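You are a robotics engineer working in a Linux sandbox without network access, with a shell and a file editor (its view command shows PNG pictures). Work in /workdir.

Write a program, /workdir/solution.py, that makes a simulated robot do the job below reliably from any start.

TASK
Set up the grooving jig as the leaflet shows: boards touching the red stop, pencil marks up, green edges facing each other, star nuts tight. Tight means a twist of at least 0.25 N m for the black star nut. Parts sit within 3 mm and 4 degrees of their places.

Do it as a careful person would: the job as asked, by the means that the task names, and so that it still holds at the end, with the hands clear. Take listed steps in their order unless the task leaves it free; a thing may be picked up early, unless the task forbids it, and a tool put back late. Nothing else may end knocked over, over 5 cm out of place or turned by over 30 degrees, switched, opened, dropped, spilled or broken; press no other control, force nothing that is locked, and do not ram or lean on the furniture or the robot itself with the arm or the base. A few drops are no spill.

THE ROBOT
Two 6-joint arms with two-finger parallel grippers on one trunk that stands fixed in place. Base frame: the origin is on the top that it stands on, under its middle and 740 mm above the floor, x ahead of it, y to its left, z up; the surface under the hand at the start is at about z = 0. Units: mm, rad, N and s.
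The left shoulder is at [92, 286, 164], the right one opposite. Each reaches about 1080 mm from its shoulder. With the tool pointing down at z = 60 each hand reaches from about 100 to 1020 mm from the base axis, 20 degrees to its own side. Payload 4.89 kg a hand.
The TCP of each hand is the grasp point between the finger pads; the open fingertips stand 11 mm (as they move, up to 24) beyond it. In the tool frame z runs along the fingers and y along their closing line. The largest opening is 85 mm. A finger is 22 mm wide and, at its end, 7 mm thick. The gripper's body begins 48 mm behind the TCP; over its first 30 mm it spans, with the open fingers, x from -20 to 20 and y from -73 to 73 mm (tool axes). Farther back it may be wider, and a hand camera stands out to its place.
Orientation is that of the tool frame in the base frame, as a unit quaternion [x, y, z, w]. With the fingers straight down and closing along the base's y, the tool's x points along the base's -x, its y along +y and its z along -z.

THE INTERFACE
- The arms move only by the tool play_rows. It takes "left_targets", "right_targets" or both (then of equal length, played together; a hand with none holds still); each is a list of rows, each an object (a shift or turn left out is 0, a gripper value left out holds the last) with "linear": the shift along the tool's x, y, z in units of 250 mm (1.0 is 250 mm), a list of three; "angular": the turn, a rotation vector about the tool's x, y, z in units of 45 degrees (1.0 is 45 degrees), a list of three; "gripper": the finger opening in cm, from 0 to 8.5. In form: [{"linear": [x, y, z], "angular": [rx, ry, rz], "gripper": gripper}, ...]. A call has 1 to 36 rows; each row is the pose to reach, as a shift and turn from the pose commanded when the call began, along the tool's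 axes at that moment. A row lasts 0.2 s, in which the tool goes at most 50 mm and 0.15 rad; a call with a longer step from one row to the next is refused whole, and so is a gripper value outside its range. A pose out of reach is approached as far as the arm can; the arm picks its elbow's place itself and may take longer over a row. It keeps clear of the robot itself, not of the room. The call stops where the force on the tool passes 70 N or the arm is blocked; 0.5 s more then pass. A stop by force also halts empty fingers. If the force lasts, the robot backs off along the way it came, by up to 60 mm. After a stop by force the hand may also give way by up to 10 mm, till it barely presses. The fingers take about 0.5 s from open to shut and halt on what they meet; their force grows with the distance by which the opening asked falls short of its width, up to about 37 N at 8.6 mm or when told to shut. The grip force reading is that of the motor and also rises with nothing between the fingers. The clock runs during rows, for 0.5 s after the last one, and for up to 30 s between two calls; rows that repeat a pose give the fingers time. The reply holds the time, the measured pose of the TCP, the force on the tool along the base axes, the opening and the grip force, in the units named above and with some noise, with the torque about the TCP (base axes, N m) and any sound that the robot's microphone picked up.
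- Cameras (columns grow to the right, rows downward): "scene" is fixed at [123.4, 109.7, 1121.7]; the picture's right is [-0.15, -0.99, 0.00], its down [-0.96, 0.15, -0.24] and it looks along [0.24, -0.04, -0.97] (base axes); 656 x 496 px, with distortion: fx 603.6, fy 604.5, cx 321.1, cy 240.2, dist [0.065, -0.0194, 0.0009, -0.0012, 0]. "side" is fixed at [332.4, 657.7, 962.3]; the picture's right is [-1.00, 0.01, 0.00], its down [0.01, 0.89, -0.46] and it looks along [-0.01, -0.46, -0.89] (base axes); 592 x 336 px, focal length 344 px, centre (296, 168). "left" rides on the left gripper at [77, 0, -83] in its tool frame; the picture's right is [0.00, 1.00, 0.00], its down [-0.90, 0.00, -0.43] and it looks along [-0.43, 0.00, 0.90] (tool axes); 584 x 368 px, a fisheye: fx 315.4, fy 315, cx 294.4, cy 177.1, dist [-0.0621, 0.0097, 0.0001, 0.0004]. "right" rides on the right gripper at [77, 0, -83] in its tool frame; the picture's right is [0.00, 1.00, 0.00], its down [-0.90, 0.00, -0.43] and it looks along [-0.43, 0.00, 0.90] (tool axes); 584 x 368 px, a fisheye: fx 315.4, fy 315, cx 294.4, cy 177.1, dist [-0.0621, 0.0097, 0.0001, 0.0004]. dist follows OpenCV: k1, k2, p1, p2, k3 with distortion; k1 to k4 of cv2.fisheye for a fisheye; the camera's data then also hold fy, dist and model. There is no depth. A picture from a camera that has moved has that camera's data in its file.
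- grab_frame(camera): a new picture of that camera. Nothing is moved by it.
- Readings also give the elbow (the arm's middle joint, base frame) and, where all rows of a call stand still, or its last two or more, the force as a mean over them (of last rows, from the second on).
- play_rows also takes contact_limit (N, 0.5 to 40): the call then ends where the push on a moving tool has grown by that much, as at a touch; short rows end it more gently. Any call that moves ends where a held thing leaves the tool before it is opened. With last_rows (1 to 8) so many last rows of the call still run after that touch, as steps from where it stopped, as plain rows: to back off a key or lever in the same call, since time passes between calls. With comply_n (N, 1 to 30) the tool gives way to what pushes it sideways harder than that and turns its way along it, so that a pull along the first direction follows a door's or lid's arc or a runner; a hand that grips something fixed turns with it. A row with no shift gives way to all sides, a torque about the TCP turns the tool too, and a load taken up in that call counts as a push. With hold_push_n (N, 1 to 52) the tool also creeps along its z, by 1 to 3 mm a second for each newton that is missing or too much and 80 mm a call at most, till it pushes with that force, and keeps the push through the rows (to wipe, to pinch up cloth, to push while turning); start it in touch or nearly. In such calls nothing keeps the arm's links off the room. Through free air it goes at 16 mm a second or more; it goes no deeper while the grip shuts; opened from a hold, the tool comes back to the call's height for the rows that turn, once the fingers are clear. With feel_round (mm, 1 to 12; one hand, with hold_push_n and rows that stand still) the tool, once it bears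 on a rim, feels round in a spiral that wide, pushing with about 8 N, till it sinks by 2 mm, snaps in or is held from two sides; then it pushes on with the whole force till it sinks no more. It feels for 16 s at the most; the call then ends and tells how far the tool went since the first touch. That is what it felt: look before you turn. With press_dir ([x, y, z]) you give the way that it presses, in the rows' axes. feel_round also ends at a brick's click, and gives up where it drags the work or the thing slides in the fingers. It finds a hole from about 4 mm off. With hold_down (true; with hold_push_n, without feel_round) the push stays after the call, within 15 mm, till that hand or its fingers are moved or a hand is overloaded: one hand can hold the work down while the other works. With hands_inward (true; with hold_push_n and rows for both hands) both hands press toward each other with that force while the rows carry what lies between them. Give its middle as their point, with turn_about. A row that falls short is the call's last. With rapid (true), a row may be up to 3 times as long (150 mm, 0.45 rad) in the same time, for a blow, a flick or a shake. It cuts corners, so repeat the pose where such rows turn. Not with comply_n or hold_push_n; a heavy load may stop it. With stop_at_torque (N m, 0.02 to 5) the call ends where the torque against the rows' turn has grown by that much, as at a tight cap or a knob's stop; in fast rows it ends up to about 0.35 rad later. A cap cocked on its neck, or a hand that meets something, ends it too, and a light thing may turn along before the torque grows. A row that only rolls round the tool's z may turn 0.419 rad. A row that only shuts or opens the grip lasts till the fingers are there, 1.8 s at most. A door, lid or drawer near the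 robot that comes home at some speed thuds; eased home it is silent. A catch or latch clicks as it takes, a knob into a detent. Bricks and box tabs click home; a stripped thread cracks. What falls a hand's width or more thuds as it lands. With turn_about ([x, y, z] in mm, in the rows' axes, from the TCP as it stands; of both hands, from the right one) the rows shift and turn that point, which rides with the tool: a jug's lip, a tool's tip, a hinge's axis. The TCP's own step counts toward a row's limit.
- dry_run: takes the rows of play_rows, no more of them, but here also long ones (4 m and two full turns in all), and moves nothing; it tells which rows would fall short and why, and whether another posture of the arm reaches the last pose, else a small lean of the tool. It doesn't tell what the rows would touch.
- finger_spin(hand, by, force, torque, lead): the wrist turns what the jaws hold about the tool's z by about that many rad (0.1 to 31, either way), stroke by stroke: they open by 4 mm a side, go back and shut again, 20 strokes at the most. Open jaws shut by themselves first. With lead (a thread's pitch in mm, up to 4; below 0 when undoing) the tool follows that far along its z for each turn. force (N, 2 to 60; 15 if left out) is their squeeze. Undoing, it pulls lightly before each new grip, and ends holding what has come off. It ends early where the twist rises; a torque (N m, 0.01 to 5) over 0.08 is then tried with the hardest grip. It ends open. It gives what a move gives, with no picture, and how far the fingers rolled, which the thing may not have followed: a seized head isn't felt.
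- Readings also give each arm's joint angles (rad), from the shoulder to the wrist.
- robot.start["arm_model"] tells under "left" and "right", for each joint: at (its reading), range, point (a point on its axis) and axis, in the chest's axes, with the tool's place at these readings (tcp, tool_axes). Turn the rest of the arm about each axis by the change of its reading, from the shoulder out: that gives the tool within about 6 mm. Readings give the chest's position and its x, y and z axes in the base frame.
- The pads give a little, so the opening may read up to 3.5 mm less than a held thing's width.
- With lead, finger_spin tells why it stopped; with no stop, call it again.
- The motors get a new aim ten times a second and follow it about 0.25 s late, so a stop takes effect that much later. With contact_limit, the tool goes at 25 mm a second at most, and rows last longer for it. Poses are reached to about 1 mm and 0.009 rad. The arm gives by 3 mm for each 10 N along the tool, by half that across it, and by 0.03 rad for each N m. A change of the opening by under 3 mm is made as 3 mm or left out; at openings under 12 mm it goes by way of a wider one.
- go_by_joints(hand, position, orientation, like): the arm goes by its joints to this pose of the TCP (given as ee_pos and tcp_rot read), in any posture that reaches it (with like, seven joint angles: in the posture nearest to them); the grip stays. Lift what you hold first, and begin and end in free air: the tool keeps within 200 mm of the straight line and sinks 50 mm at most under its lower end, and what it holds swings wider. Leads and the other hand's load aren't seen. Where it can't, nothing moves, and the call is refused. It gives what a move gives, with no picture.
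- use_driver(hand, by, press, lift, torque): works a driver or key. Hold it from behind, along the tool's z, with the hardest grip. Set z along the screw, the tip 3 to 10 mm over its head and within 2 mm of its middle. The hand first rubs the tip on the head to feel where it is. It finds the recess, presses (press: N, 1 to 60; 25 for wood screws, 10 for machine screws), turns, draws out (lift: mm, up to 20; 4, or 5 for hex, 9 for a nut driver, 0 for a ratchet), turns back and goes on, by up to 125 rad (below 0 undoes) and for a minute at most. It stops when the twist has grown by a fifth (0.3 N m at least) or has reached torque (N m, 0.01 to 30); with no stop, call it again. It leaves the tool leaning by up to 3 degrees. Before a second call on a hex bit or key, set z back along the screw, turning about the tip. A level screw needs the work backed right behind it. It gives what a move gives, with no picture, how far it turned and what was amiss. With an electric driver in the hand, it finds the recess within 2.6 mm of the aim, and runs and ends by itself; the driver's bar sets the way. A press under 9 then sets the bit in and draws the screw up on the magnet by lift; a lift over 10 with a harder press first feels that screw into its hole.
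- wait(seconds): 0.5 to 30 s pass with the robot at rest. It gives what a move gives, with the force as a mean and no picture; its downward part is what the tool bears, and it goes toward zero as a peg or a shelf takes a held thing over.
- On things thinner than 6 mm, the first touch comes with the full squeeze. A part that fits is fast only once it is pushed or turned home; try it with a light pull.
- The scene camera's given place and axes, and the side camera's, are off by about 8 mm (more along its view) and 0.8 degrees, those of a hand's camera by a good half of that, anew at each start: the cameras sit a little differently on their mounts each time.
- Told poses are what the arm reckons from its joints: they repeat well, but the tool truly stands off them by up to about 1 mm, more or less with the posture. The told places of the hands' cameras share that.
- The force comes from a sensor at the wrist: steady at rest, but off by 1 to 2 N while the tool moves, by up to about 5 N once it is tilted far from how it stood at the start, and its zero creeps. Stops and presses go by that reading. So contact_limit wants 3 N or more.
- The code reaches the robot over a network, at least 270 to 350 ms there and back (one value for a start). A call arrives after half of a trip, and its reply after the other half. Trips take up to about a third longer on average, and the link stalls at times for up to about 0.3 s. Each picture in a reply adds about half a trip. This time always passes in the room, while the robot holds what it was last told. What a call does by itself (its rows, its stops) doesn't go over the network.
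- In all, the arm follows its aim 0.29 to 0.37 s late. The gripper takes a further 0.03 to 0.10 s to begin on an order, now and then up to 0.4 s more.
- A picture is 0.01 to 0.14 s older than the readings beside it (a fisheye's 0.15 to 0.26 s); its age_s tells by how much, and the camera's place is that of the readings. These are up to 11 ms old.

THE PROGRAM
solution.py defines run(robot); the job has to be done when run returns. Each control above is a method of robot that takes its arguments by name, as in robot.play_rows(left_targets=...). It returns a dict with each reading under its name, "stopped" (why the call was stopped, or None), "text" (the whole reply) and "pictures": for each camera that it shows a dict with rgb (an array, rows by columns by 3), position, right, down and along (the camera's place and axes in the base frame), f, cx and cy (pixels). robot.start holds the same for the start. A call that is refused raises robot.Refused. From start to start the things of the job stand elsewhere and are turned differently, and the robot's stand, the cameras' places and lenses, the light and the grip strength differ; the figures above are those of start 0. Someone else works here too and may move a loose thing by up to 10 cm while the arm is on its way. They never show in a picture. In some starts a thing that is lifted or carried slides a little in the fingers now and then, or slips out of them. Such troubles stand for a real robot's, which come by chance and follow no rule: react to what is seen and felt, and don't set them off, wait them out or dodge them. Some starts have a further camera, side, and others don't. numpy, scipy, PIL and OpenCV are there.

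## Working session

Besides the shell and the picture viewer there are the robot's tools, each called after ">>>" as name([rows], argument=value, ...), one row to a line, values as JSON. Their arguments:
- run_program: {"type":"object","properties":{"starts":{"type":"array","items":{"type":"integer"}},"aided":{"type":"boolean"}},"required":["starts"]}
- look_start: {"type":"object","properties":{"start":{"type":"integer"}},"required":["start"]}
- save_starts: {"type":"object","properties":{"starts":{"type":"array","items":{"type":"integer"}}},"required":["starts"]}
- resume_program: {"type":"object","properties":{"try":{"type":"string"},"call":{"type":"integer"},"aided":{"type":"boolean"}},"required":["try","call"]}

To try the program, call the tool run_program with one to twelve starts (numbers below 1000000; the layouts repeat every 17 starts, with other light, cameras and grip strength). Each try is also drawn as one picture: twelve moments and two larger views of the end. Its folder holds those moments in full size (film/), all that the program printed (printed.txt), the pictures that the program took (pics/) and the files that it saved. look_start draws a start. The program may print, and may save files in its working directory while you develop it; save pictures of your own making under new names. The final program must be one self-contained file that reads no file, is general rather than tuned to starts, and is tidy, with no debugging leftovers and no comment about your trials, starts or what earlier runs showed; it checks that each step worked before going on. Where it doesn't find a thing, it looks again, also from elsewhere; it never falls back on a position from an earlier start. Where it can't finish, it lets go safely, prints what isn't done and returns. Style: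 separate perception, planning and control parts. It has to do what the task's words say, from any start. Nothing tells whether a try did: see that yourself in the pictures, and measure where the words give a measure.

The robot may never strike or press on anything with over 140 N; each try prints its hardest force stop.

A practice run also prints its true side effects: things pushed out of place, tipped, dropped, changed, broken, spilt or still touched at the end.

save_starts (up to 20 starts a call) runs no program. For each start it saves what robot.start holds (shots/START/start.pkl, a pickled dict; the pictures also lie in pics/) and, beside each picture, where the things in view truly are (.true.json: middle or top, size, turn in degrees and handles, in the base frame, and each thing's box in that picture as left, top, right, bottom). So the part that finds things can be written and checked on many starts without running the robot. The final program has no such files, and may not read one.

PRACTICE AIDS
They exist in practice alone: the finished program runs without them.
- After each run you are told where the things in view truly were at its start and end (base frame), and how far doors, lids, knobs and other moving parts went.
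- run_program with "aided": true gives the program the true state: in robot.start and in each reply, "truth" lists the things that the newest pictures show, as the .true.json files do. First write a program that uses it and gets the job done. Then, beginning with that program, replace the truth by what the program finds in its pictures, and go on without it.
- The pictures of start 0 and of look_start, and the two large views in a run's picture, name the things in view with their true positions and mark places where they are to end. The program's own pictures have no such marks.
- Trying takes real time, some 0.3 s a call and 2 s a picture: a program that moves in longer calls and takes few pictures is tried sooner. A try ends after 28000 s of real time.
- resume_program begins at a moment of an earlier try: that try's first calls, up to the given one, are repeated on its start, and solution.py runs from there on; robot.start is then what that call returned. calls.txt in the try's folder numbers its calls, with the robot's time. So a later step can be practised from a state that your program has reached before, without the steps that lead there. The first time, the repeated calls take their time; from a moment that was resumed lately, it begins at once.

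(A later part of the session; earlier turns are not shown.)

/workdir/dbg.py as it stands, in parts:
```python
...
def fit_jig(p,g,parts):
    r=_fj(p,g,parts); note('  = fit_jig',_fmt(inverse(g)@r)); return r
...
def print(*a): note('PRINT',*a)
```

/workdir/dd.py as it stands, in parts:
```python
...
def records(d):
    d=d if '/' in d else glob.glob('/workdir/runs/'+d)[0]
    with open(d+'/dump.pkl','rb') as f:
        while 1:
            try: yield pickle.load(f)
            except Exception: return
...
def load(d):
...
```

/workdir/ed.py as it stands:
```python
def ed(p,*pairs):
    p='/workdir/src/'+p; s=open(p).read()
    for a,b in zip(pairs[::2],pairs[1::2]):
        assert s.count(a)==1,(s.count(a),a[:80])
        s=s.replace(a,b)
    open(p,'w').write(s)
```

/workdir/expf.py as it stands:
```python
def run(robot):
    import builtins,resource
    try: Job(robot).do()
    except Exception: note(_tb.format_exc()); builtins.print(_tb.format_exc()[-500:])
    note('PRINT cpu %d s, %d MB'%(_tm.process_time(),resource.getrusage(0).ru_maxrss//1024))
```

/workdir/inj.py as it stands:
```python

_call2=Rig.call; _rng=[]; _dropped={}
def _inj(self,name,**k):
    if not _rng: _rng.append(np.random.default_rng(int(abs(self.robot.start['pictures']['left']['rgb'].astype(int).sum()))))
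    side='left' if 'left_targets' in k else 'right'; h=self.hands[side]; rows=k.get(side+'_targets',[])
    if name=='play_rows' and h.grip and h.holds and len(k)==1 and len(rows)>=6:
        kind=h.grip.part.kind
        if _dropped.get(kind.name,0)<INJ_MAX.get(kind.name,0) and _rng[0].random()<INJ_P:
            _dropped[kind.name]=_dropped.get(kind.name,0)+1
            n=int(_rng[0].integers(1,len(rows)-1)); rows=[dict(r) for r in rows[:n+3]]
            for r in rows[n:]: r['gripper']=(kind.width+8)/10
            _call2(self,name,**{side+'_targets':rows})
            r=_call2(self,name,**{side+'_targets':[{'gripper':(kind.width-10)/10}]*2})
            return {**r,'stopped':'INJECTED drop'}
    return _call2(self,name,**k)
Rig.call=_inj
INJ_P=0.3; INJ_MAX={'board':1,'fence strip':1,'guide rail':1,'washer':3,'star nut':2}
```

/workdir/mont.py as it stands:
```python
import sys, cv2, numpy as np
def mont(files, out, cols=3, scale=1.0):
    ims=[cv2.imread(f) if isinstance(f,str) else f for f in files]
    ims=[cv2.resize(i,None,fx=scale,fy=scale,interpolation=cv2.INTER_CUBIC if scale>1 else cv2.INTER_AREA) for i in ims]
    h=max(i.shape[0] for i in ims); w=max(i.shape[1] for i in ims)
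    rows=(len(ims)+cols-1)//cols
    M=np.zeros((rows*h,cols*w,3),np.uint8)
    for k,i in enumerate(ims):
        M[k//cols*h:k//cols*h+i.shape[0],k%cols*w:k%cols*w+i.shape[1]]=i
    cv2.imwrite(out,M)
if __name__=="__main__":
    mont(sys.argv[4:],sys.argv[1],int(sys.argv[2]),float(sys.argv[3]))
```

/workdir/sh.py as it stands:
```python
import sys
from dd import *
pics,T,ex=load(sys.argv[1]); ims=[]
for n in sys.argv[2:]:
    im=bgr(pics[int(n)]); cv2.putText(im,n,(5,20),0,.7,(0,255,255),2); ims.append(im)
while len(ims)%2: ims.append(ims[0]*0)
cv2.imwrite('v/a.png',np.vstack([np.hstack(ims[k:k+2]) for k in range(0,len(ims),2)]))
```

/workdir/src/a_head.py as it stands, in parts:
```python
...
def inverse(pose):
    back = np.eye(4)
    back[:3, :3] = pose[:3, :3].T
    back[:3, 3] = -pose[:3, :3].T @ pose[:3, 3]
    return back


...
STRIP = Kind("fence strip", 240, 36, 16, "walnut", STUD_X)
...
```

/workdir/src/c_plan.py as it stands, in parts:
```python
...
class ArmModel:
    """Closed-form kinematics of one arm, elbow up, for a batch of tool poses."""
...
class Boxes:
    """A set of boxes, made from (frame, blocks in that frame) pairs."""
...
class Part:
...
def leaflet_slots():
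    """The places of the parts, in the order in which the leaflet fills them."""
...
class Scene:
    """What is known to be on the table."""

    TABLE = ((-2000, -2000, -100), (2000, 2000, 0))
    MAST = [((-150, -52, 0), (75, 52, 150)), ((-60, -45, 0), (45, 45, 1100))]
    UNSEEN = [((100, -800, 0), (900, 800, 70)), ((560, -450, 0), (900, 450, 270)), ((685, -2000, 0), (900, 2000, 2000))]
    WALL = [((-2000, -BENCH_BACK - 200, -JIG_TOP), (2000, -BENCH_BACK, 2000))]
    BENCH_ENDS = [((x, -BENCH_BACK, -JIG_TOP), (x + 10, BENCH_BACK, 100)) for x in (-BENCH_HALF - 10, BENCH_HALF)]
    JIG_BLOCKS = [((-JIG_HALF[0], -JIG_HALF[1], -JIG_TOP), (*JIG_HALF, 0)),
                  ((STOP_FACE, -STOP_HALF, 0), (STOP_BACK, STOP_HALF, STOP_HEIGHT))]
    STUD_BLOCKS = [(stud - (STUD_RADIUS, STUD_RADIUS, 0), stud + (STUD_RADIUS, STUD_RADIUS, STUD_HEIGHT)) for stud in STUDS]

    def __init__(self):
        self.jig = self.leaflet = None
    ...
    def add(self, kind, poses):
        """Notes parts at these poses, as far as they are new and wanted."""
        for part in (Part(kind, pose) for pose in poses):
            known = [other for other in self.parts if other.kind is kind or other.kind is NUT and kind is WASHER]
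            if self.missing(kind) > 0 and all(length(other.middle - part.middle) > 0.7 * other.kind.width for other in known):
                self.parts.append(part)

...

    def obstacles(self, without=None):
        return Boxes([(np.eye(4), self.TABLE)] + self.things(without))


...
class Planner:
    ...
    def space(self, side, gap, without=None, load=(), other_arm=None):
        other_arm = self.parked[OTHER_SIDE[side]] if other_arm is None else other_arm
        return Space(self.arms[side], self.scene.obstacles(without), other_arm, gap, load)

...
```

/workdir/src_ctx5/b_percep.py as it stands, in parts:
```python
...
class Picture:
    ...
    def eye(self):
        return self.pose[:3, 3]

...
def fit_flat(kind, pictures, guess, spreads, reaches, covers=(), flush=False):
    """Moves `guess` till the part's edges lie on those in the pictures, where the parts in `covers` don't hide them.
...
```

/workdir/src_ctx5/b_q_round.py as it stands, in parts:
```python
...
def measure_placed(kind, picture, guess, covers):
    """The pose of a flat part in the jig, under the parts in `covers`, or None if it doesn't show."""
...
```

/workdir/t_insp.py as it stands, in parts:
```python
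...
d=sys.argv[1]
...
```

```bash
cd /workdir && sed -n 1,394p src/b_percep.py
```

```text
# ======================================================================================
# Perception
# ======================================================================================

class Lens:
    """A hand's fisheye camera; `correction` is the shift, turn and zoom by which it is off its told place."""

    def __init__(self, data):
        self.focal = np.array([data["f"], data["fy"]], float)
        self.centre = np.array([data["cx"], data["cy"]], float)
        self.terms = np.array(data["dist"], float)
        self.correction = np.zeros(7)
        self.calibrated = False
        self.table_tint = np.ones(3, np.float32)
        rows, columns = np.indices(data["rgb"].shape[:2])
        self.all_rays = self.rays(np.stack([columns, rows], -1)).astype(np.float32)

    def bend(self, angle):
        square = angle * angle
        k1, k2, k3, k4 = self.terms
        return angle * (1 + square * (k1 + square * (k2 + square * (k3 + square * k4)))) * (1 + self.correction[6])

    def pixels(self, points):
        radius = np.hypot(points[..., 0], points[..., 1]) + 1e-9
        scale = self.bend(np.minimum(np.arctan2(radius, points[..., 2]), 1.6)) / radius
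        return self.centre + self.focal * points[..., :2] * scale[..., None]

    def rays(self, pixels):
        plane = (np.asarray(pixels, float) - self.centre) / self.focal
        radius = length(plane) + 1e-9
        angles = np.linspace(0, 1.5, 600)
        angle = np.interp(radius, self.bend(angles), angles)
        return np.concatenate([plane * (np.sin(angle) / radius)[..., None], np.cos(angle)[..., None]], -1)


class Picture:
    """A hand camera's picture, its colours taken relative to the grey table."""

    def __init__(self, data, lens, tool, gap, arm_balls):
        self.lens, self.tool, self.gap, self.arm_balls = lens, tool, gap, arm_balls
        self.told = np.eye(4)
        self.told[:3] = np.array([data["right"], data["down"], data["along"], data["position"]], float).T
        self.told[:3, :3] = Rotation.from_matrix(self.told[:3, :3]).as_matrix()
        self.raw = np.asarray(data["rgb"], np.float32)
        self.masks = {}

    @property
    def pose(self):
        return self.told @ rigid(self.lens.correction[:3], self.lens.correction[3:6])

    @property
    def eye(self):
        return self.pose[:3, 3]

    @cached_property
    def rgb(self):
        return cv2.GaussianBlur(self.raw, (0, 0), 0.6) / self.lens.table_tint

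    def project(self, points):
        return self.lens.pixels(carry(inverse(self.pose), points))

    def rays(self, pixels):
        return self.lens.rays(pixels) @ self.pose[:3, :3].T

    def on_level(self, pixels, height):
        rays = self.rays(pixels)
        return self.eye + rays * ((height - self.eye[2]) / np.minimum(rays[..., 2], -1e-3))[..., None]

    def covered_by(self, frame, blocks, margin):
        """1 at the pixels that these boxes, given in `frame`, cover."""
        camera = inverse(frame) @ self.pose
        pace = 1 / (self.lens.all_rays[::2, ::2] @ camera[:3, :3].T.astype(np.float32) + np.float32(1e-7))
        covered = np.zeros(pace.shape[:2], bool)
        for low, high in (np.asarray(blocks) - camera[:3, 3]).astype(np.float32):
            enter = [np.minimum(low[k] * pace[..., k], high[k] * pace[..., k]) for k in range(3)]
            leave = [np.maximum(low[k] * pace[..., k], high[k] * pace[..., k]) for k in range(3)]
            covered |= np.maximum(np.maximum.reduce(enter), 0) < np.minimum.reduce(leave)
        return cv2.dilate(cv2.resize(covered.astype(np.uint8), self.raw.shape[1::-1]), disc(margin))

    @property
    def clear(self):
        """1 where neither the robot nor the lens's rim hides the view."""
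        margin = 3 if self.lens.calibrated else 18
        if margin not in self.masks:
            rays = self.lens.all_rays[::4, ::4] @ self.pose[:3, :3].T
            offsets, radii = self.arm_balls[:, :3] - self.eye, self.arm_balls[:, 3]
            arms = (rays @ unit(offsets).T > np.sqrt(np.maximum(1 - (radii / length(offsets)) ** 2, 0.3))).any(2)
            hidden = cv2.dilate(cv2.resize(arms.astype(np.uint8), self.raw.shape[1::-1]), disc(4))
            hidden |= self.covered_by(self.tool, hand_blocks(self.gap), margin) | (self.lens.all_rays[..., 2] < 0.5)
            self.masks[margin] = np.pad(1 - hidden[2:-2, 2:-2], 2).astype(np.float32)
        return self.masks[margin]

    def sees(self, points):
        return sample(self.clear, self.project(points)) > 0.99


def disc(radius):
    return cv2.getStructuringElement(cv2.MORPH_ELLIPSE, (2 * radius + 1, 2 * radius + 1))


def sample(image, pixels, outside=0.0):
    """The image's values at these pixels, of any shape."""
    flat = np.asarray(pixels, np.float32).reshape(-1, 2)
    count = len(flat)
    grid = np.pad(flat, ((0, -count % 1024 if count else 1024), (0, 0))).reshape(-1, 1024, 2)
    values = cv2.remap(image, grid, None, cv2.INTER_LINEAR, borderValue=(outside,) * 4)
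    return values.reshape((-1,) + image.shape[2:])[:count].reshape(np.shape(pixels)[:-1] + image.shape[2:])


# ---------------------------------------------------------------------------- colours

# 100 x the logarithms of red / green and of green / blue, with the table at zero.
HUES = {"grey": (0, 0), "plywood": (15, 30), "maple": (10, 18), "walnut": (30, 20), "beech": (26, 42),
        "green": (-52, 46), "red": (93, 30), "brass": (30, 105)}
HUE_SPREADS = {"grey": 7, "plywood": 7, "maple": 6, "walnut": 9, "beech": 8, "green": 25, "red": 25, "brass": 28}


def hue_of(rgb):
    logs = 100 * np.log(np.maximum(rgb, 0) + 2)
    return logs[..., :2] - logs[..., 1:]


def likeness(rgb, material):
    """From 0 to 1: how well these colours go with the material."""
    return np.exp(-0.5 * ((hue_of(rgb) - HUES[material]) ** 2).sum(-1) / HUE_SPREADS[material] ** 2)


def learn_table_tint(pictures):
    """Finds the colour of the table, the commonest near-grey one, for the lens of these pictures."""
    grid = np.mgrid[100:560:6, -600:600:6, 0:1].reshape(3, -1).T
    hues = np.concatenate([hue_of(sample(cv2.blur(picture.raw, (5, 5)), picture.project(grid[picture.sees(grid)])))
                           for picture in pictures])
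    counts, reds, blues = np.histogram2d(*hues.T, bins=40, range=((-20, 20), (-20, 20)))
    red, blue = np.unravel_index(ndimage.gaussian_filter(counts, 1.5).argmax(), counts.shape)
    red, blue = np.median(hues[length(hues - (reds[red], blues[blue])) < 5], 0)
    pictures[0].lens.table_tint = np.exp(np.array([red, 0, -blue]) / 100).astype(np.float32)


# ---------------------------------------------------------------------------- edges

@dataclass
class Edges:
    """Points on a thing's edges, in its own frame, with the material on their inner side."""
    points: np.ndarray
    along: np.ndarray
    outward: np.ndarray
    material: str
    solid_below: bool = False    # the edge of a top face, with a side face under it

    def only(self, chosen):
        solid_below = np.resize(self.solid_below, chosen.shape)[chosen]
        return Edges(self.points[chosen], self.along[chosen], self.outward[chosen], self.material, solid_below)


def outline_edges(corners, height, material, spacing=5.0):
    """The edges of a level face whose corners run anticlockwise."""
    corners = np.c_[np.asarray(corners, float), np.full(len(corners), height)]
    points, along = [], []
    for start, end in zip(corners, np.roll(corners, -1, 0)):
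        span = length(end - start)
        places = np.linspace(2, span - 2, max(int(span / spacing), 2))
        points.append(start + places[:, None] * (end - start) / span)
        along.append(np.tile((end - start) / span, (len(places), 1)))
    along = np.concatenate(along)
    return Edges(np.concatenate(points), along, np.cross(along, UP), material, True)


def circle_edges(centres, radius, material, hole=False, count=16):
    radial = np.tile(heading(np.arange(count) * 2 * np.pi / count), (len(centres), 1))
    points = np.repeat(np.asarray(centres, float), count, 0) + radius * radial
    return Edges(points, np.cross(UP, radial), -radial if hole else radial, material)


def rectangle(low_x, high_x, half_width):
    return [(low_x, -half_width), (high_x, -half_width), (high_x, half_width), (low_x, half_width)]


@dataclass
class Sighting:
    """Edge points that were found in a picture."""
    picture: Picture
    points: np.ndarray
    pixels: np.ndarray
    normals: np.ndarray
    weights: np.ndarray
    sought: int

    def misses(self, pose):
        return ((self.picture.project(carry(pose, self.points)) - self.pixels) * self.normals).sum(1)


def seek_edges(picture, pose, edges, reach, hidden=None):
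    """Looks across each edge, `reach` pixels either way, for the step that the material ends at."""
    points, rotation = carry(pose, edges.points), pose[:3, :3]
    pixels = picture.project(points)
    along = unit(picture.project(points + 0.5 * edges.along @ rotation.T) - pixels)
    normals = along[:, ::-1] * (1, -1)
    outward = edges.outward @ rotation.T
    normals *= np.sign(((picture.project(points + 0.5 * outward) - pixels) * normals).sum(1))[:, None]
    clear = picture.clear if hidden is None else picture.clear * (1 - hidden)
    seen = (sample(clear, pixels) > 0.99) & (sample(clear, pixels + 2 * normals) > 0.99)
    points, pixels, along, normals, outward = (a[seen] for a in (points, pixels, along, normals, outward))

    steps = np.arange(-round(2 * reach) - 5, round(2 * reach) + 6) / 2
    line = pixels[:, None] + steps[:, None] * normals[:, None]
    profile = sum(sample(picture.rgb, line + side * along[:, None]) for side in (-1, 0, 1)) / 3
    slope, inner, outer = profile[:, 6:-4] - profile[:, 4:-6], profile[:, :-10], profile[:, 10:]
    steps, line = steps[5:-5], line[:, 5:-5]
    strength = edge_strength(slope, inner, outer, edges.material)
    shows_side = ((unit(picture.eye - points) * outward).sum(1) > 0.1) & np.resize(edges.solid_below, seen.shape)[seen]
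    strength[shows_side] = np.maximum(-slope[shows_side].mean(2), 0)
    peak = np.zeros_like(strength, bool)
    peak[:, 1:-1] = (strength[:, 1:-1] >= strength[:, :-2]) & (strength[:, 1:-1] > strength[:, 2:])
    contrast = strength / (np.maximum(inner, outer).mean(2) + 20)
    score = peak * np.minimum(contrast / 0.12, 1 + contrast) * likeness(inner, edges.material) * sample(clear, line)
    best = (score * np.exp(-0.5 * (steps / reach) ** 2)).argmax(1).clip(1, len(steps) - 2)
    rows = np.arange(len(best))
    before, top, after = (strength[rows, best + k] for k in (-1, 0, 1))
    offsets = steps[best] + 0.25 * np.clip((after - before) / (2 * top - before - after + 1e-6), -1, 1)
    found = score[rows, best] > 0.12
    return Sighting(picture, edges.points[seen][found], (pixels + offsets[:, None] * normals)[found], normals[found],
                    np.minimum(score[rows, best], 1)[found], int(seen.sum()))


def edge_strength(slope, inner, outer, material):
    if material == "grey":
        return np.maximum(slope[..., 0] - slope[..., 2], 0)
    return length(slope + 1.5 * (slope - slope.mean(-1, keepdims=True))) / np.sqrt(3)


def solve_robustly(sightings, place, start, spreads, scale):
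    """Gauss-Newton on the edges' misses; `place` turns the unknowns into a pose, `spreads` hold them near `start`."""
    weights = np.concatenate([sighting.weights for sighting in sightings])

    def misses(values):
        pose = place(values)
        return np.concatenate([sighting.misses(pose) for sighting in sightings])

    values, centre = (np.array(v, float) for v in start)
    nudges = np.diag(spreads) * 1e-3
    here = misses(values)
    slopes = np.stack([(misses(values + nudge) - here) * 1e3 for nudge in nudges], 1)
    step = np.zeros(len(values))
    for width in (3, 2, 1.4, 1, 1, 1):
        trust = weights / (1 + ((here + slopes @ step) / (width * scale)) ** 2) ** 2 / max(scale, 0.7) ** 2
        step = np.linalg.solve((slopes.T * trust) @ slopes + np.eye(len(values)),
                               (centre - values) / spreads - (slopes.T * trust) @ here)
    values += step * spreads
    return values, misses(values)


# ---------------------------------------------------------------------------- the jig

def stud_edges(eye, foot):
    """The outlines of the studs as seen from `eye`, above the height `foot` to which they are covered."""
    radius, top = STUD_RADIUS - 0.2, STUD_HEIGHT - 1.3
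    points, along, outward = [], [], []
    for stud in STUDS:
        away = unit((stud - eye) * (1, 1, 0))
        side = np.cross(UP, away)
        if length((stud - eye)[:2]) / (eye[2] - top) * (top - foot) > 4:
            for sign, height in itertools.product((-1, 1), np.arange(foot + 2, top - 1, 4)):
                points.append(stud + sign * radius * side + height * UP)
                along.append(UP)
                outward.append(sign * side)
        for angle in np.linspace(-1.3, 1.3, 7):
            radial = np.cos(angle) * away + np.sin(angle) * side
            for direction, height in ((radial, top), (-radial, 0.0))[:1 if foot else 2]:
                points.append(stud + radius * direction + height * UP)
                along.append(np.cross(UP, direction))
                outward.append(direction)
    return Edges(np.array(points), np.array(along), np.array(outward), "grey")


JIG_EDGES = [outline_edges(rectangle(-JIG_HALF[0], *JIG_HALF), 0, "plywood"),
             outline_edges(rectangle(STOP_FACE, STOP_BACK, STOP_HALF - 0.2), STOP_HEIGHT, "red"),
             circle_edges(SCREWS, 3.6, "grey")]


def calibrate(pictures, jig):
    """Fits the lens's correction and the jig's pose to pictures of the bare jig, the first of them from high up.

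    Returns the jig's pose and the share of its edges that lie where they then should."""
    lens = pictures[0].lens

    def place(values):
        lens.correction = values[4:]
        return level(*values[:4])

    centre = np.r_[jig[:2, 3], JIG_TOP, yaw_of(jig), np.zeros(7)]
    spreads = np.array([15, 15, 0.15, 0.05, 5, 5, 9, 0.008, 0.008, 0.008, 0.003])
    values, count = centre, len(pictures)
    for used, reach in ((1, 25), (1, 10), (2, 25), (count, 16), (count, 8), (count, 4), (count, 2.5), (count, 2.5)):
        jig, lens.calibrated = place(values), reach < 5
        sightings = []
        for picture in pictures[:used]:
            model = JIG_EDGES + [stud_edges(carry(inverse(jig), picture.eye), 0)] if reach <= 8 else JIG_EDGES[:2]
            sightings += [seek_edges(picture, jig, edges, reach) for edges in model]
        values, misses = solve_robustly(sightings, place, (values, centre), spreads, max(reach / 4, 0.5))
    return place(values), (abs(misses) < 1).sum() / max(sum(sighting.sought for sighting in sightings), 1)


# ---------------------------------------------------------------------------- searching the table

class Mosaic:
    """Pictures laid on one level of the table, for finding shapes by their material."""

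    def __init__(self, pictures, height, centre=(330, 0), half=(430, 800), cell=3.0):
        self.pictures, self.cell = pictures, cell
        xs, ys = (np.arange(middle - span, middle + span, cell) for middle, span in zip(centre, half))
        self.points = np.stack(np.meshgrid(xs, ys, [height], indexing="ij"), -1)[:, :, 0]

    def blend(self, measure):
        """The mean of `measure` over the pictures, the steepest views counting most."""
        total, weights = np.zeros((2, *self.points.shape[:2]), np.float32)
        for picture in self.pictures:
            steepness = unit(picture.eye - self.points)[..., 2]
            for patch in ndimage.find_objects((steepness > 0.5).astype(np.uint8)):
                pixels = picture.project(self.points[patch])
                weight = sample(picture.clear, pixels) * (steepness[patch] > 0.5) * steepness[patch] ** 6
                total[patch] += measure(sample(picture.rgb, pixels), weight > 0) * weight
                weights[patch] += weight
        return total / (weights + 1e-6)

    def evidence(self, material):
        """+1 where the material shows, -1 where another does, 0 where nothing is seen."""
        measure = {"paper": paper_likeness}.get(material, lambda rgb, seen: np.minimum(2 * likeness(rgb, material), 1))
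        return self.blend(lambda rgb, seen: 2 * measure(rgb, seen) - 1).astype(np.float32)

    def match(self, patches, yaws):
        """The best score and yaw at each cell, for a shape made of (material, test on x and y, weight) patches."""
        reach = np.arange(-80, 81) * self.cell
        offsets = np.stack(np.meshgrid(reach, reach, [0], indexing="ij"), -1)[:, :, 0]
        evidence = {material: self.evidence(material) for material in {patch[0] for patch in patches}}
        best, best_yaw = np.full(self.points.shape[:2], -np.inf), np.zeros(self.points.shape[:2])
        for yaw in yaws:
            local = carry(level(yaw=-yaw), offsets)
            kernels = dict.fromkeys(evidence, 0)
            for material, test, weight in patches:
                inside = test(local[..., 0], local[..., 1])
                kernels[material] = kernels[material] + weight * inside / inside.sum()
            score = sum(cv2.filter2D(evidence[material], -1, kernel.astype(np.float32), borderType=cv2.BORDER_CONSTANT)
                        for material, kernel in kernels.items())
            best_yaw[score > best] = yaw
            best = np.maximum(best, score)
        return best, best_yaw

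    def peaks(self, scores, least, apart, count):
        """The cells with the highest scores, best first."""
        scores, cells = scores.copy(), []
        while len(cells) < count and scores.max() > least:
            cells.append(np.unravel_index(scores.argmax(), scores.shape))
            scores[apart(cells[-1])] = -np.inf
        return cells

    def find(self, patches, half, period, least, count, step=np.radians(4), around=0.0):
        """The poses at which a shape of about this half length and width lies."""
        scores, yaws = self.match(patches, around + np.arange(-period / 2, period / 2, step))

        def pose(cell):
            return level(*self.points[cell], yaws[cell])

        def apart(cell):
            return (abs(carry(inverse(pose(cell)), self.points)[..., :2]) < np.multiply(half, 1.7)).all(-1)

        return [pose(cell) for cell in self.peaks(scores, least, apart, count)]


def box_test(half_length, half_width, middle=(0, 0)):
    return lambda x, y: (abs(x - middle[0]) <= half_length) & (abs(y - middle[1]) <= half_width)


def slab_patches(material, half_length, half_width):
    """A rectangle of the material with none of it along its sides or beyond its ends."""
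    return [(material, box_test(half_length, half_width), 0.6),
            (material, lambda x, y: (abs(x) <= half_length) & (abs(abs(y) - half_width - 8) <= 4), -0.25),
            (material, lambda x, y: (abs(y) <= half_width) & (abs(abs(x) - half_length - 8) <= 6), -0.15)]


def table_brightness(rgb, seen):
    """How bright the grey table is in these colours, or would be, judged by the wood."""
    brightness = rgb.mean(-1)
    values = np.r_[brightness[seen & (likeness(rgb, "grey") > 0.5)],
                   brightness[seen & (likeness(rgb, "plywood") > 0.5)] / 1.31]
    return np.percentile(values, 60) if len(values) else 128.0


def paper_likeness(rgb, seen):
    pale = length(hue_of(rgb) - (2, 5)) < 9
    return pale * np.clip((rgb.mean(-1) / table_brightness(rgb, seen) - 1.05) / 0.15, 0, 1)
```

```bash
cd /workdir && python3 - <<'E'
from dd import *
st=pickle.load(open('shots/8/start.pkl','rb'))
for r in records('019_start93'):
    if r[0]=='noway':
        _,n,side,aim,goal,hg,gap,grip,things,balls=r
        arm=S.ArmModel(st['arm_model'][side],st['chest position']); print(arm.base)
        print(arm.balls(goal[None])[0][[2,5,6,10,14,15,17,18,21,25,26,29,32,35]]); break
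for s in range(17):
    st=pickle.load(open(f'shots/{s}/start.pkl','rb')); print(S.ArmModel(st['arm_model']['left'],st['chest position']).base,S.ArmModel(st['arm_model']['right'],st['chest position']).base,end='; ')
E
```

```text
[ 60.1 419.9 163.9]
[[  60.1   419.9   178.9    66.  ]
 [ -90.62  393.31  163.9    66.  ]
 [ -75.85  395.91  163.9    60.  ]
 [ -56.7   287.39  345.6    60.  ]
 [ -37.55  178.86  527.31   60.  ]
 [ -52.32  176.25  527.31   66.  ]
 [  91.49  201.63  527.31   66.  ]
 [  91.49  201.63  527.31   48.  ]
 [ 118.06   51.01  457.79   48.  ]
 [ 153.49 -149.81  365.1    48.  ]
 [ 168.26 -147.2   365.1    48.  ]
 [  28.43 -171.87  365.1    48.  ]
 [  45.8  -270.35  365.1    48.  ]
 [  45.8  -270.35  265.1    46.  ]]
[ 60.  420.  164.1] [  60.  -420.   164.1]; [ 60.  420.  163.9] [  60.  -420.   163.9]; [ 60.  419.9 164. ] [  60.  -420.1  164. ]; [ 59.8 420.  164. ] [  59.8 -420.   164. ]; [ 60. 420. 164.] [  60. -420.  164.]; [ 60.1 420.1 164. ] [  60.1 -419.9  164. ]; [ 60.  420.  164.2] [  60.  -420.   164.2]; [ 60.  420.  163.9] [  60.  -420.   163.9]; [ 60.1 419.9 163.9] [  60.1 -420.1  163.9]; [ 59.9 419.9 163.9] [  59.9 -420.1  163.9]; [ 60.3 420.  164. ] [  60.3 -420.   164. ]; [ 59.9 419.9 164. ] [  59.9 -420.1  164. ]; [ 60.  420.  163.9] [  60.  -420.   163.9]; [ 60.  420.  163.8] [  60.  -420.   163.8]; [ 59.9 419.9 164.1] [  59.9 -420.1  164.1]; [ 60.2 420.1 164. ] [  60.2 -419.9  164. ]; [ 59.8 420.1 164. ] [  59.8 -419.9  164. ]; 
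```

```bash
cd /workdir && grep -n "obstacles" src/*.py dbg.py inj.py t_*.py | grep -v "self.obstacles" | cut -c1-170; python3 - <<'E'
from ed import ed
ed('c_plan.py','''    def obstacles(self, without=None):
        return Boxes([(np.eye(4), self.TABLE)] + self.things(without))
''','''    def obstacles(self, side, without=None):
        return Boxes([(np.eye(4), [self.TABLE, self.OFF_LIMITS[side]])] + self.things(without))
''','''self.scene.obstacles(without), other_arm''','''self.scene.obstacles(side, without), other_arm''',
'''    UNSEEN = [''','''    OFF_LIMITS = {"left": ((-600, -800, 0), (90, 0, 1100)), "right": ((-600, 0, 0), (90, 800, 1100))}    # beyond the mast
    UNSEEN = [''','[:200]','[:120]')
E
./build.sh;  timeout 500 python3 t_plan2.py "[1,8,9,13,15]"; grep -n "measure_placed" -A22 src/b_percep.py | head -60; python3 lg.py 019_start93 248 256 200
```

```text
src/c_plan.py:260:    def obstacles(self, without=None):
src/c_plan.py:270:    def __init__(self, arm, obstacles, other_arm, gap, load=()):
src/c_plan.py:434:        return Space(self.arms[side], self.scene.obstacles(without), other_arm, gap, load)
t_plan.py:27:                sp=Space(arms[a],sc.obstacles(p),arms[1-a].balls(park[1-a][None])[0],k.width+8)
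1 9s l l r.6 [l(269,339 y-3 t0) s14>(316,288 y-90 t0) s14]l r [r(186,-538 y-169 t0) s30>(284,-608 y180 t0) s29]r r r r r r [r(462,-102 y-146 t48) s24>(412,160 y-90 t0) s24]r [r(239,-408 y90 t0) s24>(348,-416 y-29 t0) s24]r [r(565,43 y-94 t88) s11>(476,160 y168 t49) s27]l/49
8 7s r lpush11 l [r(134,-286 y170 t0) s29>(348,-576 y-180 t0) s29]r [r(266,-370 y178 t0) s15>(316,-576 y180 t0) s14]r [r(281,-439 y175 t0) s15>(348,-480 y180 t0) s14]r r r r r l/3 r/47 r [r(482,-222 y-53 t48) s24>(412,-384 y43 t0) s24]r
9 7s l lpush11 l [r(158,-237 y-10 t0) s14>(508,-448 y-90 t0) s14]r r [r(250,-351 y-175 t0) s14>(348,-416 y135 t0) s14]r r/40.6 r r r l l r [r(440,-140 y-79 t48) s12>(380,-320 y14 t0) s36]r
13 2s l l l l r [r(209,-311 y-177 t0) s29>(316,-256 y-135 t0) s29]r l/40.6 l l l l l r r
15 8s r lpush11 [r(167,-305 y-6 t0) s14>(476,-480 y45 t0) s14]r [l(259,428 y-69 t0) s29>(348,416 y0 t0) s29]l [r(243,-396 y170 t0) s14>(412,-512 y90 t0) s14]r [r(220,-498 y165 t0) s14>(316,-544 y180 t0) s14]r r r r r l/13 l r r
 #248 look right pic88 <351.6 -69.6 88.1 y-89.8 t179.7>
 = fit_held_flat fence strip, pic88, <351.4 -69.9 74.4 y90.1 t0.17> -> (<351.4 -69.9 74.4 y90.1 t0.17>, 0.99) 0.0s
 = fit_jig <0.14 -0.01 -0.01 y-0.06 t0.00>
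 #249 t565.2 r 2r <351.6 -69.5 88.1 y-89.8 t179.7> F [ 0.4 0.2 -0.7] gap 36.0 32.3 
< line_up <351.2 -69.6 59.3 y-90.0 t179.9>
 #250 t567.2 r 5r {cl: 4.0} <351.5 -69.4 81.0 y-89.8 t179.7> F [-0.1 -0.4 0. ] gap 36.0 32.6 
 #251 t569.5 r 7r {cl: 4.0} <351.4 -69.6 58.0 y-89.8 t179.7> F [-0.1 0.5 -0.4] gap 36.0 32.5 
 #252 t571.0 r 2r <351.4 -69.6 58.0 y-89.8 t179.7> F [0.2 0.6 0.8] gap 39.9 0.0 
 #253 t573.1 r 6r <351.4 -69.4 152.0 y-89.8 t179.7> F [0.4 0.9 0.2] gap 39.9 0.2 
> see_to (slot:fence strip[ 0. -71.])
 #254 t577.7 r 18r <299.3 -70.0 205.2 y-179.9 t147.7> F [ 1.6 -1.1 -0.9] gap 85.2 0.1 
 #255 look right pic89 <299.3 -70.0 205.2 y-179.9 t147.7>
 = fit_jig <-0.52 0.34 0.11 y-0.14 t0.01>
 = measure_placed fence strip, pic89, <350.7 -70.7 34.3 y89.9 t0.01>, () -> <352.6 -71.8 29.7 y89.8 t1.08> 0.0s
INSPECT board<0.2 26.7 15.6 y-0.1 t0.3> board<0.1 -26.0 15.7 y0.3 t0.4> strip<0.0 71.3 16.0 y-0.0 t0.0> strip<-1.0 -73.2 11.3 y-0.1 t1.0> unseen 0
! Setback in see_to a fence strip lies beside its place
PRINT fence strip 2: a fence strip lies beside its place
> recover 
 #256 t581.5 r 12r <328.6 -470.8 369.1 y179.6 t154.4> F [ 0.8 -0.4 -0.7] gap 85.2 0.1 
```

```bash
cd /workdir && sed -n 427,551p src/b_percep.py; python3 sh.py 019_start93 89 55
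```

```text
        centres = [(-kind.hole_offset, 0, 0), (kind.hole_offset, 0, 0)]
        model.append(circle_edges(centres, HOLE_RADIUS, kind.material, hole=True, count=24))
    return model


def fit_flat(kind, pictures, guess, spreads, reaches, covers=(), flush=False):
    """Moves `guess` till the part's edges lie on those in the pictures, where the parts in `covers` don't hide them.

    `spreads` tell how far it may shift along and turn about its own axes.
    Returns the pose and the share of its edges that were found there."""
    def place(values):
        return guess @ rigid(values[:3], values[3:])

    model, values = flat_edges(kind, flush), np.zeros(6)
    hidden = [cover_of(picture, covers) for picture in pictures]
    for reach in reaches:
        groups = [[seek_edges(picture, place(values), edges, reach, cover) for picture, cover in zip(pictures, hidden)]
                  for edges in model]
        values, _ = solve_robustly(sum(groups, []), place, (values, np.zeros(6)), np.array(spreads), max(reach / 4, 0.5))
    pose = place(values)
    counts = np.array([np.sum([((abs(one.misses(pose)) < 1.2).sum(), one.sought) for one in group], 0) for group in groups])
    weights = np.minimum(counts[:, 1], 8) * (2, 1, 1)[:len(counts)]
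    shares = counts[:, 0] / np.maximum(counts[:, 1], 1)
    lengthwise = max(shares[1:]) if counts[1, 1] >= 8 else 1.0
    return pose, min(weights @ shares / max(weights.sum(), 16), 0.2 + 1.5 * lengthwise)


def mark_contrast(kind, pictures, pose):
    """Above zero if the part lies the way round that `pose` says, below if the other way; zero if that can't be seen."""
    material, spots = kind.mark
    sides = []
    for turn in (0, np.pi):
        points = carry(pose @ level(yaw=turn), spots)
        total = weights = 0.0
        for picture in pictures:
            pixels = picture.project(points)
            weight = sample(picture.clear, pixels) * unit(picture.eye - points)[:, 2] ** 4 / length(picture.eye - points) ** 2
            colours = sample(picture.rgb, pixels)
            shows = likeness(colours, material)
            if material == kind.material:
                beside = np.maximum(*(sample(picture.rgb, picture.project(points + side * pose[:3, 1])).mean(-1) for side in (-10, 10)))
                shows = np.clip((colours.mean(-1) / (beside + 1) - 0.6) / 0.3, 0, 1)
            total, weights = total + (weight * shows).sum(), weights + weight.sum()
        sides.append(total / weights if weights > 0 else 0.5)
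    return sides[0] - sides[1]


def pencil_marks_show(picture, board):
    """Whether darker bands cross the top of the board at their even spacing."""
    along = np.arange(-4 * PENCIL_SPACING, 4 * PENCIL_SPACING)
    pixels = picture.project(carry(board, np.stack(np.meshgrid(along, np.arange(-18, 19, 3), [0]), -1)[:, :, 0]))
    colours = sample(picture.rgb, pixels)
    wood = (likeness(colours, "maple") > 0.05).mean(0) > 0.9
    brightness = np.log(colours.mean((0, 2)) + 1)
    dips = (ndimage.median_filter(brightness, 21) - brightness).reshape(8, -1)
    folded = (dips * wood.reshape(8, -1)).sum(0) / np.maximum(wood.reshape(8, -1).sum(0), 1)
    return ndimage.uniform_filter1d(folded, 5, mode="wrap").max() > 0.02


def right_way_round(kind, pictures, pose):
    return pose @ level(yaw=np.pi) if kind.mark and mark_contrast(kind, pictures, pose) < 0 else pose


def fit_lying(kind, pictures, guess):
    """Fits a flat part that lies on the table or, failing that, on top of something."""
    flat = level(*guess[:2, 3], kind.thickness, yaw_of(guess))
    fits = [fit_flat(kind, pictures, flat, (10, 10, 1e-3, 1e-5, 1e-5, 0.06), (10, 5, 2.5, 2.5))]
    if fits[0][1] < 0.7:
        starts = [guess] + [shifted(flat, rise * UP) @ rigid(turn=(0, slope / kind.length, 0)) for rise, slope in
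                            ((18, 0), (34, 0), (50, 0), (14, 28), (14, -28), (28, 56), (28, -56), (42, 36), (42, -36))]
        for start in starts:
            pose, share = fit_flat(kind, pictures, start, (15, 15, 10, 0.15, 0.1, 0.08), (24, 12, 6, 3, 2.5))
            fits.append((pose, share - 0.05))
    return max(fits, key=lambda fit: fit[1])


def find_flat(kind, pictures, count, height, **region):
    """Up to `count` parts of this kind with their tops near `height`: (pose, how well it shows) pairs."""
    half = (kind.length / 2, kind.width / 2 - (GREEN_BAND / 2 if kind is RAIL else 0))
    found = []
    for pose in Mosaic(pictures, height, **region).find(slab_patches(kind.material, *half), half, np.pi, 0.35, count):
        views = [picture for picture in pictures if picture.sees(carry(pose, [(x, 0, 0) for x in (-60, 0, 60)])).any()]
        if kind is RAIL:
            ways = [pose @ level(yaw=turn) @ level(y=-GREEN_BAND / 2) for turn in (0, np.pi)]
            fits = [fit for fit in (fit_lying(kind, views, way) for way in ways) if mark_contrast(kind, views, fit[0]) > 0.2]
        else:
            fits = [fit_lying(kind, views, pose)] if views else []
        found += [(right_way_round(kind, views, pose), share) for pose, share in sorted(fits, key=lambda fit: -fit[1])[:1]]
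    return found


def fit_held_flat(kind, picture, guess):
    """Fits a flat part between the fingers, where it may have slid or swung."""
    def fit(start):
        return fit_flat(kind, [picture], start, (6, 1.5, 2.5, 0.01, 0.06, 0.012), (12, 6, 3, 2.5))

    best = fit(guess)
    if best[1] < 0.7:
        pads = picture.tool @ rigid((0, 0, tip_reach(kind.width) - 5))
        for swing, slide in itertools.product(np.radians(np.arange(-35, 36, 7)), (0, -14, 14, -30, 30)):
            pose, share = fit(pads @ rigid(turn=(0, swing, 0)) @ inverse(pads) @ guess @ level(x=slide))
            best = max(best, (pose, share - 0.05), key=lambda fit: fit[1])
    return best


def cover_of(picture, parts, margin=3):
    """True at the pixels that these parts hide."""
    masks = [picture.covered_by(part.pose, [part.kind.block], margin) for part in parts]
    return np.any(masks, 0) if masks else np.zeros(picture.raw.shape[:2], bool)


def fit_jig(picture, guess, parts):
    """The jig's pose in one picture, with these parts in or over it."""
    stack = [part.pose[2, 3] - guess[2, 3] for part in parts if part.placed and part.kind.hole_offset]
    foot = max(stack, default=0)
    hidden = cover_of(picture, parts)
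    over_studs = cover_of(picture, [part for part in parts if not part.placed or part.kind is NUT])
    pose, values = guess, np.zeros(6)
    for reach in (5, 2.5, 2.5):
        sightings = [seek_edges(picture, pose, edges, reach, hidden) for edges in JIG_EDGES]
        sightings.append(seek_edges(picture, pose, stud_edges(carry(inverse(pose), picture.eye), foot), reach, over_studs))
        values, _ = solve_robustly(sightings, lambda v: guess @ rigid(v[:3], v[3:]), (values, np.zeros(6)),
                                   np.array((1, 1, 0.5, 0.001, 0.001, 0.004)), max(reach / 4, 0.5))
        pose = guess @ rigid(values[:3], values[3:])
    return pose
```

View /workdir/v/a.png

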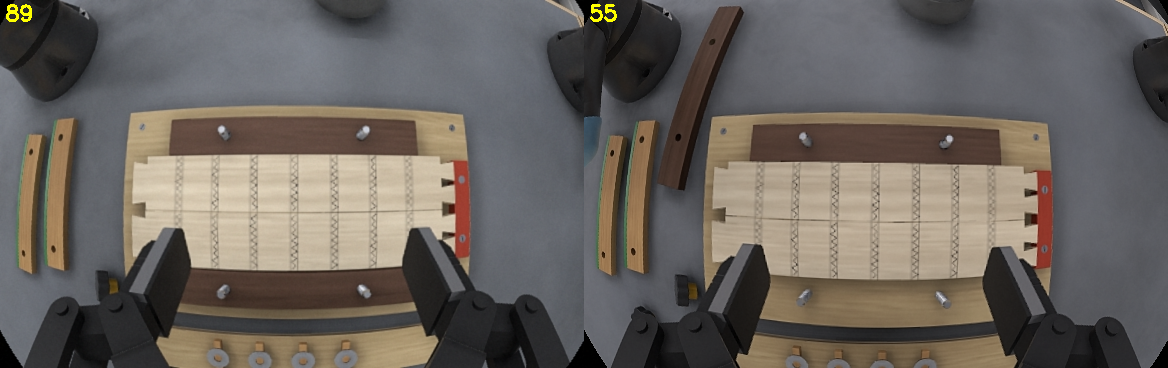

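```bash
cd /workdir && sed -n '/^def find_parts/,$p' src/b_q_round.py; cat t_insp.py; grep -h "^INSPECT" runs/019*/log.txt runs/01[0-3]*/log.txt | python3 -c "
import sys,re,numpy as np
seen=set()
for l in sys.stdin:
    for m in re.finditer(r'(board|strip|rail)<([-\d.]+) ([-\d.]+) ([-\d.]+) y([-\d.]+) t([-\d.]+)>',l): seen.add(m.groups())
for k in('board','strip','rail'):
    z=np.array([float(s[3]) for s in seen if s[0]==k]); print(k,len(z),np.percentile(z,[0,2,10,50,90,98,100]))
"
```

```text
def find_parts(kind, pictures, count, height, **region):
    """The poses of the parts of this kind that show near `height`, the clearest first."""
    found = (find_round if kind.discs else find_flat)(kind, pictures, count, height, **region)
    return [pose for pose, score in sorted(found, key=lambda fit: -fit[1])
            if shows(kind, score, 0.1 * (kind is WASHER and tilt_of(pose) < 0.1))]


def measure_lying(kind, pictures, guess):
    """The pose of a part near `guess`, from close views of it, or None if it isn't there."""
    pose, score = fit_round(kind, pictures, carry(guess, kind.middle)) if kind.discs else fit_lying(kind, pictures, guess)
    if kind.discs and tilt_of(pose) < (0.06 if kind is NUT else 0.1):
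        pose = leant(pose, UP)
    return right_way_round(kind, pictures, pose) if shows(kind, score) else None


def measure_again(kind, picture, guess):
    """The pose of a part that was measured a moment ago, or None if it isn't there any more."""
    if kind.discs:
        pose, score = refit_round(kind, [picture], guess, np.eye(3), (2, 2, 0.5, 0.01, 0.01, 0.01))
    else:
        pose, score = fit_flat(kind, [picture], guess, (3, 3, 1e-3, 1e-5, 1e-5, 0.02), (8, 4, 2.5, 2.5))
    return pose if shows(kind, score, 0.12) else None


def measure_held(kind, picture, guess):
    """The pose of the part between the fingers, or None if it doesn't show."""
    if kind.discs:
        pose, score = refit_round(kind, [picture], guess, picture.tool[:3, :3], (2.5, 0.4, 1.5, 0.15, 0.02, 0.15))
    else:
        pose, score = fit_held_flat(kind, picture, guess)
    return pose if shows(kind, score, 0.15) else None


def measure_placed(kind, picture, guess, covers):
    """The pose of a flat part in the jig, under the parts in `covers`, or None if it doesn't show."""
    pose, share = fit_flat(kind, [picture], guess, (3, 3, 1, 0.003, 0.01, 0.01), (5, 2.5, 2.5), covers, kind is STRIP)
    if share < 0.7:
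        starts = [guess @ level(x=slide) for slide in (range(-112, 113, 16) if kind is BOARD else (0,))]
        spreads = (8, 6, 1, 0.003, 0.01, 0.04) if kind is BOARD else (8, 6, 6, 0.02, 0.05, 0.04)
        fits = [fit_flat(kind, [picture], start, spreads, (16, 8, 4, 2.5), covers) for start in starts]
        pose, share = max(fits + [(pose, share + 0.1)], key=lambda fit: fit[1])
    return pose if shows(kind, share, 0.15) else None


def measure_on_stud(kind, pictures, place):
    """The pose of the washer or nut at this place or somewhat above, or None if it doesn't show."""
    pose, score = refit_round(kind, pictures, shifted(place, 2 * UP), np.eye(3), (2, 2, 8, 0.1, 0.1, 0.1))
    return pose if shows(kind, score, 0.1) else None
from dd import *
from solution import *
from builtins import print
import re,sys
d=sys.argv[1]
pics,T,ex=load(d); jig=ex['jig']
L=open('runs/%s/log.txt'%d).read().split('\n')
last=None; out=[]
for l in L:
    m=re.search(r'look \w+ pic(\d+)',l)
    if m: last=int(m.group(1))
    if l.startswith('INSPECT'): out.append((last,l.count('<')))
slots=leaflet_slots(); ims=[]
for n,cnt in out[-5:]:
    p=pics[n]; parts=[Part(s.kind,jig@s.pose,True) for s in slots[:cnt]]
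    if (n,cnt)==out[-1]: parts=[Part(s.kind,jig@s.pose,True) for s in slots]
    seen=fit_jig(p,jig,parts)@inverse(jig); r=[]
    for part in parts[:6]:
        above=[o for o in parts if o.pose[2,3]>part.pose[2,3]+7]
        pose,share=fit_flat(part.kind,[p],seen@part.pose,(3,3,1,.003,.01,.01),(5,2.5,2.5),above,part.kind is STRIP)
        if part.kind is BOARD: r.append('pencil %.3f'%pencil_marks_show(p,pose))
        off=inverse(seen@part.pose)@pose
        r.append('%s %.2f %s'%(part.kind.name[-5:],share,off[:3,3].round(1)))
    print(n,cnt,' | '.join(r))
    ims.append(crop(p,jig[:3,3],130,2))
cv2.imwrite('v/a.png',np.hstack([ims[0],ims[-2],ims[-1]]))
board 289 [15.21   15.4252 15.648  15.97   16.884  17.5824 21.46  ]
strip 79 [ 9.49    9.8756 13.758  15.77   18.134  18.5808 18.63  ]
rail 43 [26.8    27.2536 27.414  27.8    28.016  28.108  28.15  ]
```

```bash
cd /workdir && python3 - <<'E'
from ed import ed
ed('b_q_round.py','''    pose, share = fit_flat(kind, [picture], guess, (3, 3, 1, 0.003, 0.01, 0.01), (5, 2.5, 2.5), covers, kind is STRIP)
''','''    for give in (1, 1e-3):    # it may hang above its place, but it can't lie below it
        pose, share = fit_flat(kind, [picture], guess, (3, 3, give, 0.003, 0.01 * give, 0.01), (5, 2.5, 2.5), covers, kind is STRIP)
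        if (pose - guess)[2, 3] > -1:
            break
''')
E
./build.sh; python3 - <<'E'
from dd import *
pics,T,ex=load('019_start93'); jig=ex['jig']; p=pics[89]; sl=S.leaflet_slots(); parts=[S.Part(s.kind,jig@s.pose,True) for s in sl[:4]]
seen=S.fit_jig(p,jig,parts); print((S.inverse(seen@sl[3].pose)@S.measure_placed(S.STRIP,p,seen@sl[3].pose,[])))
E
./build.sh "dbg.py expf.py"
```

```text
[[ 1.    0.    0.01 -1.08]
 [-0.    1.   -0.02 -1.9 ]
 [-0.01  0.02  1.   -4.62]
 [ 0.    0.    0.    1.  ]]
```

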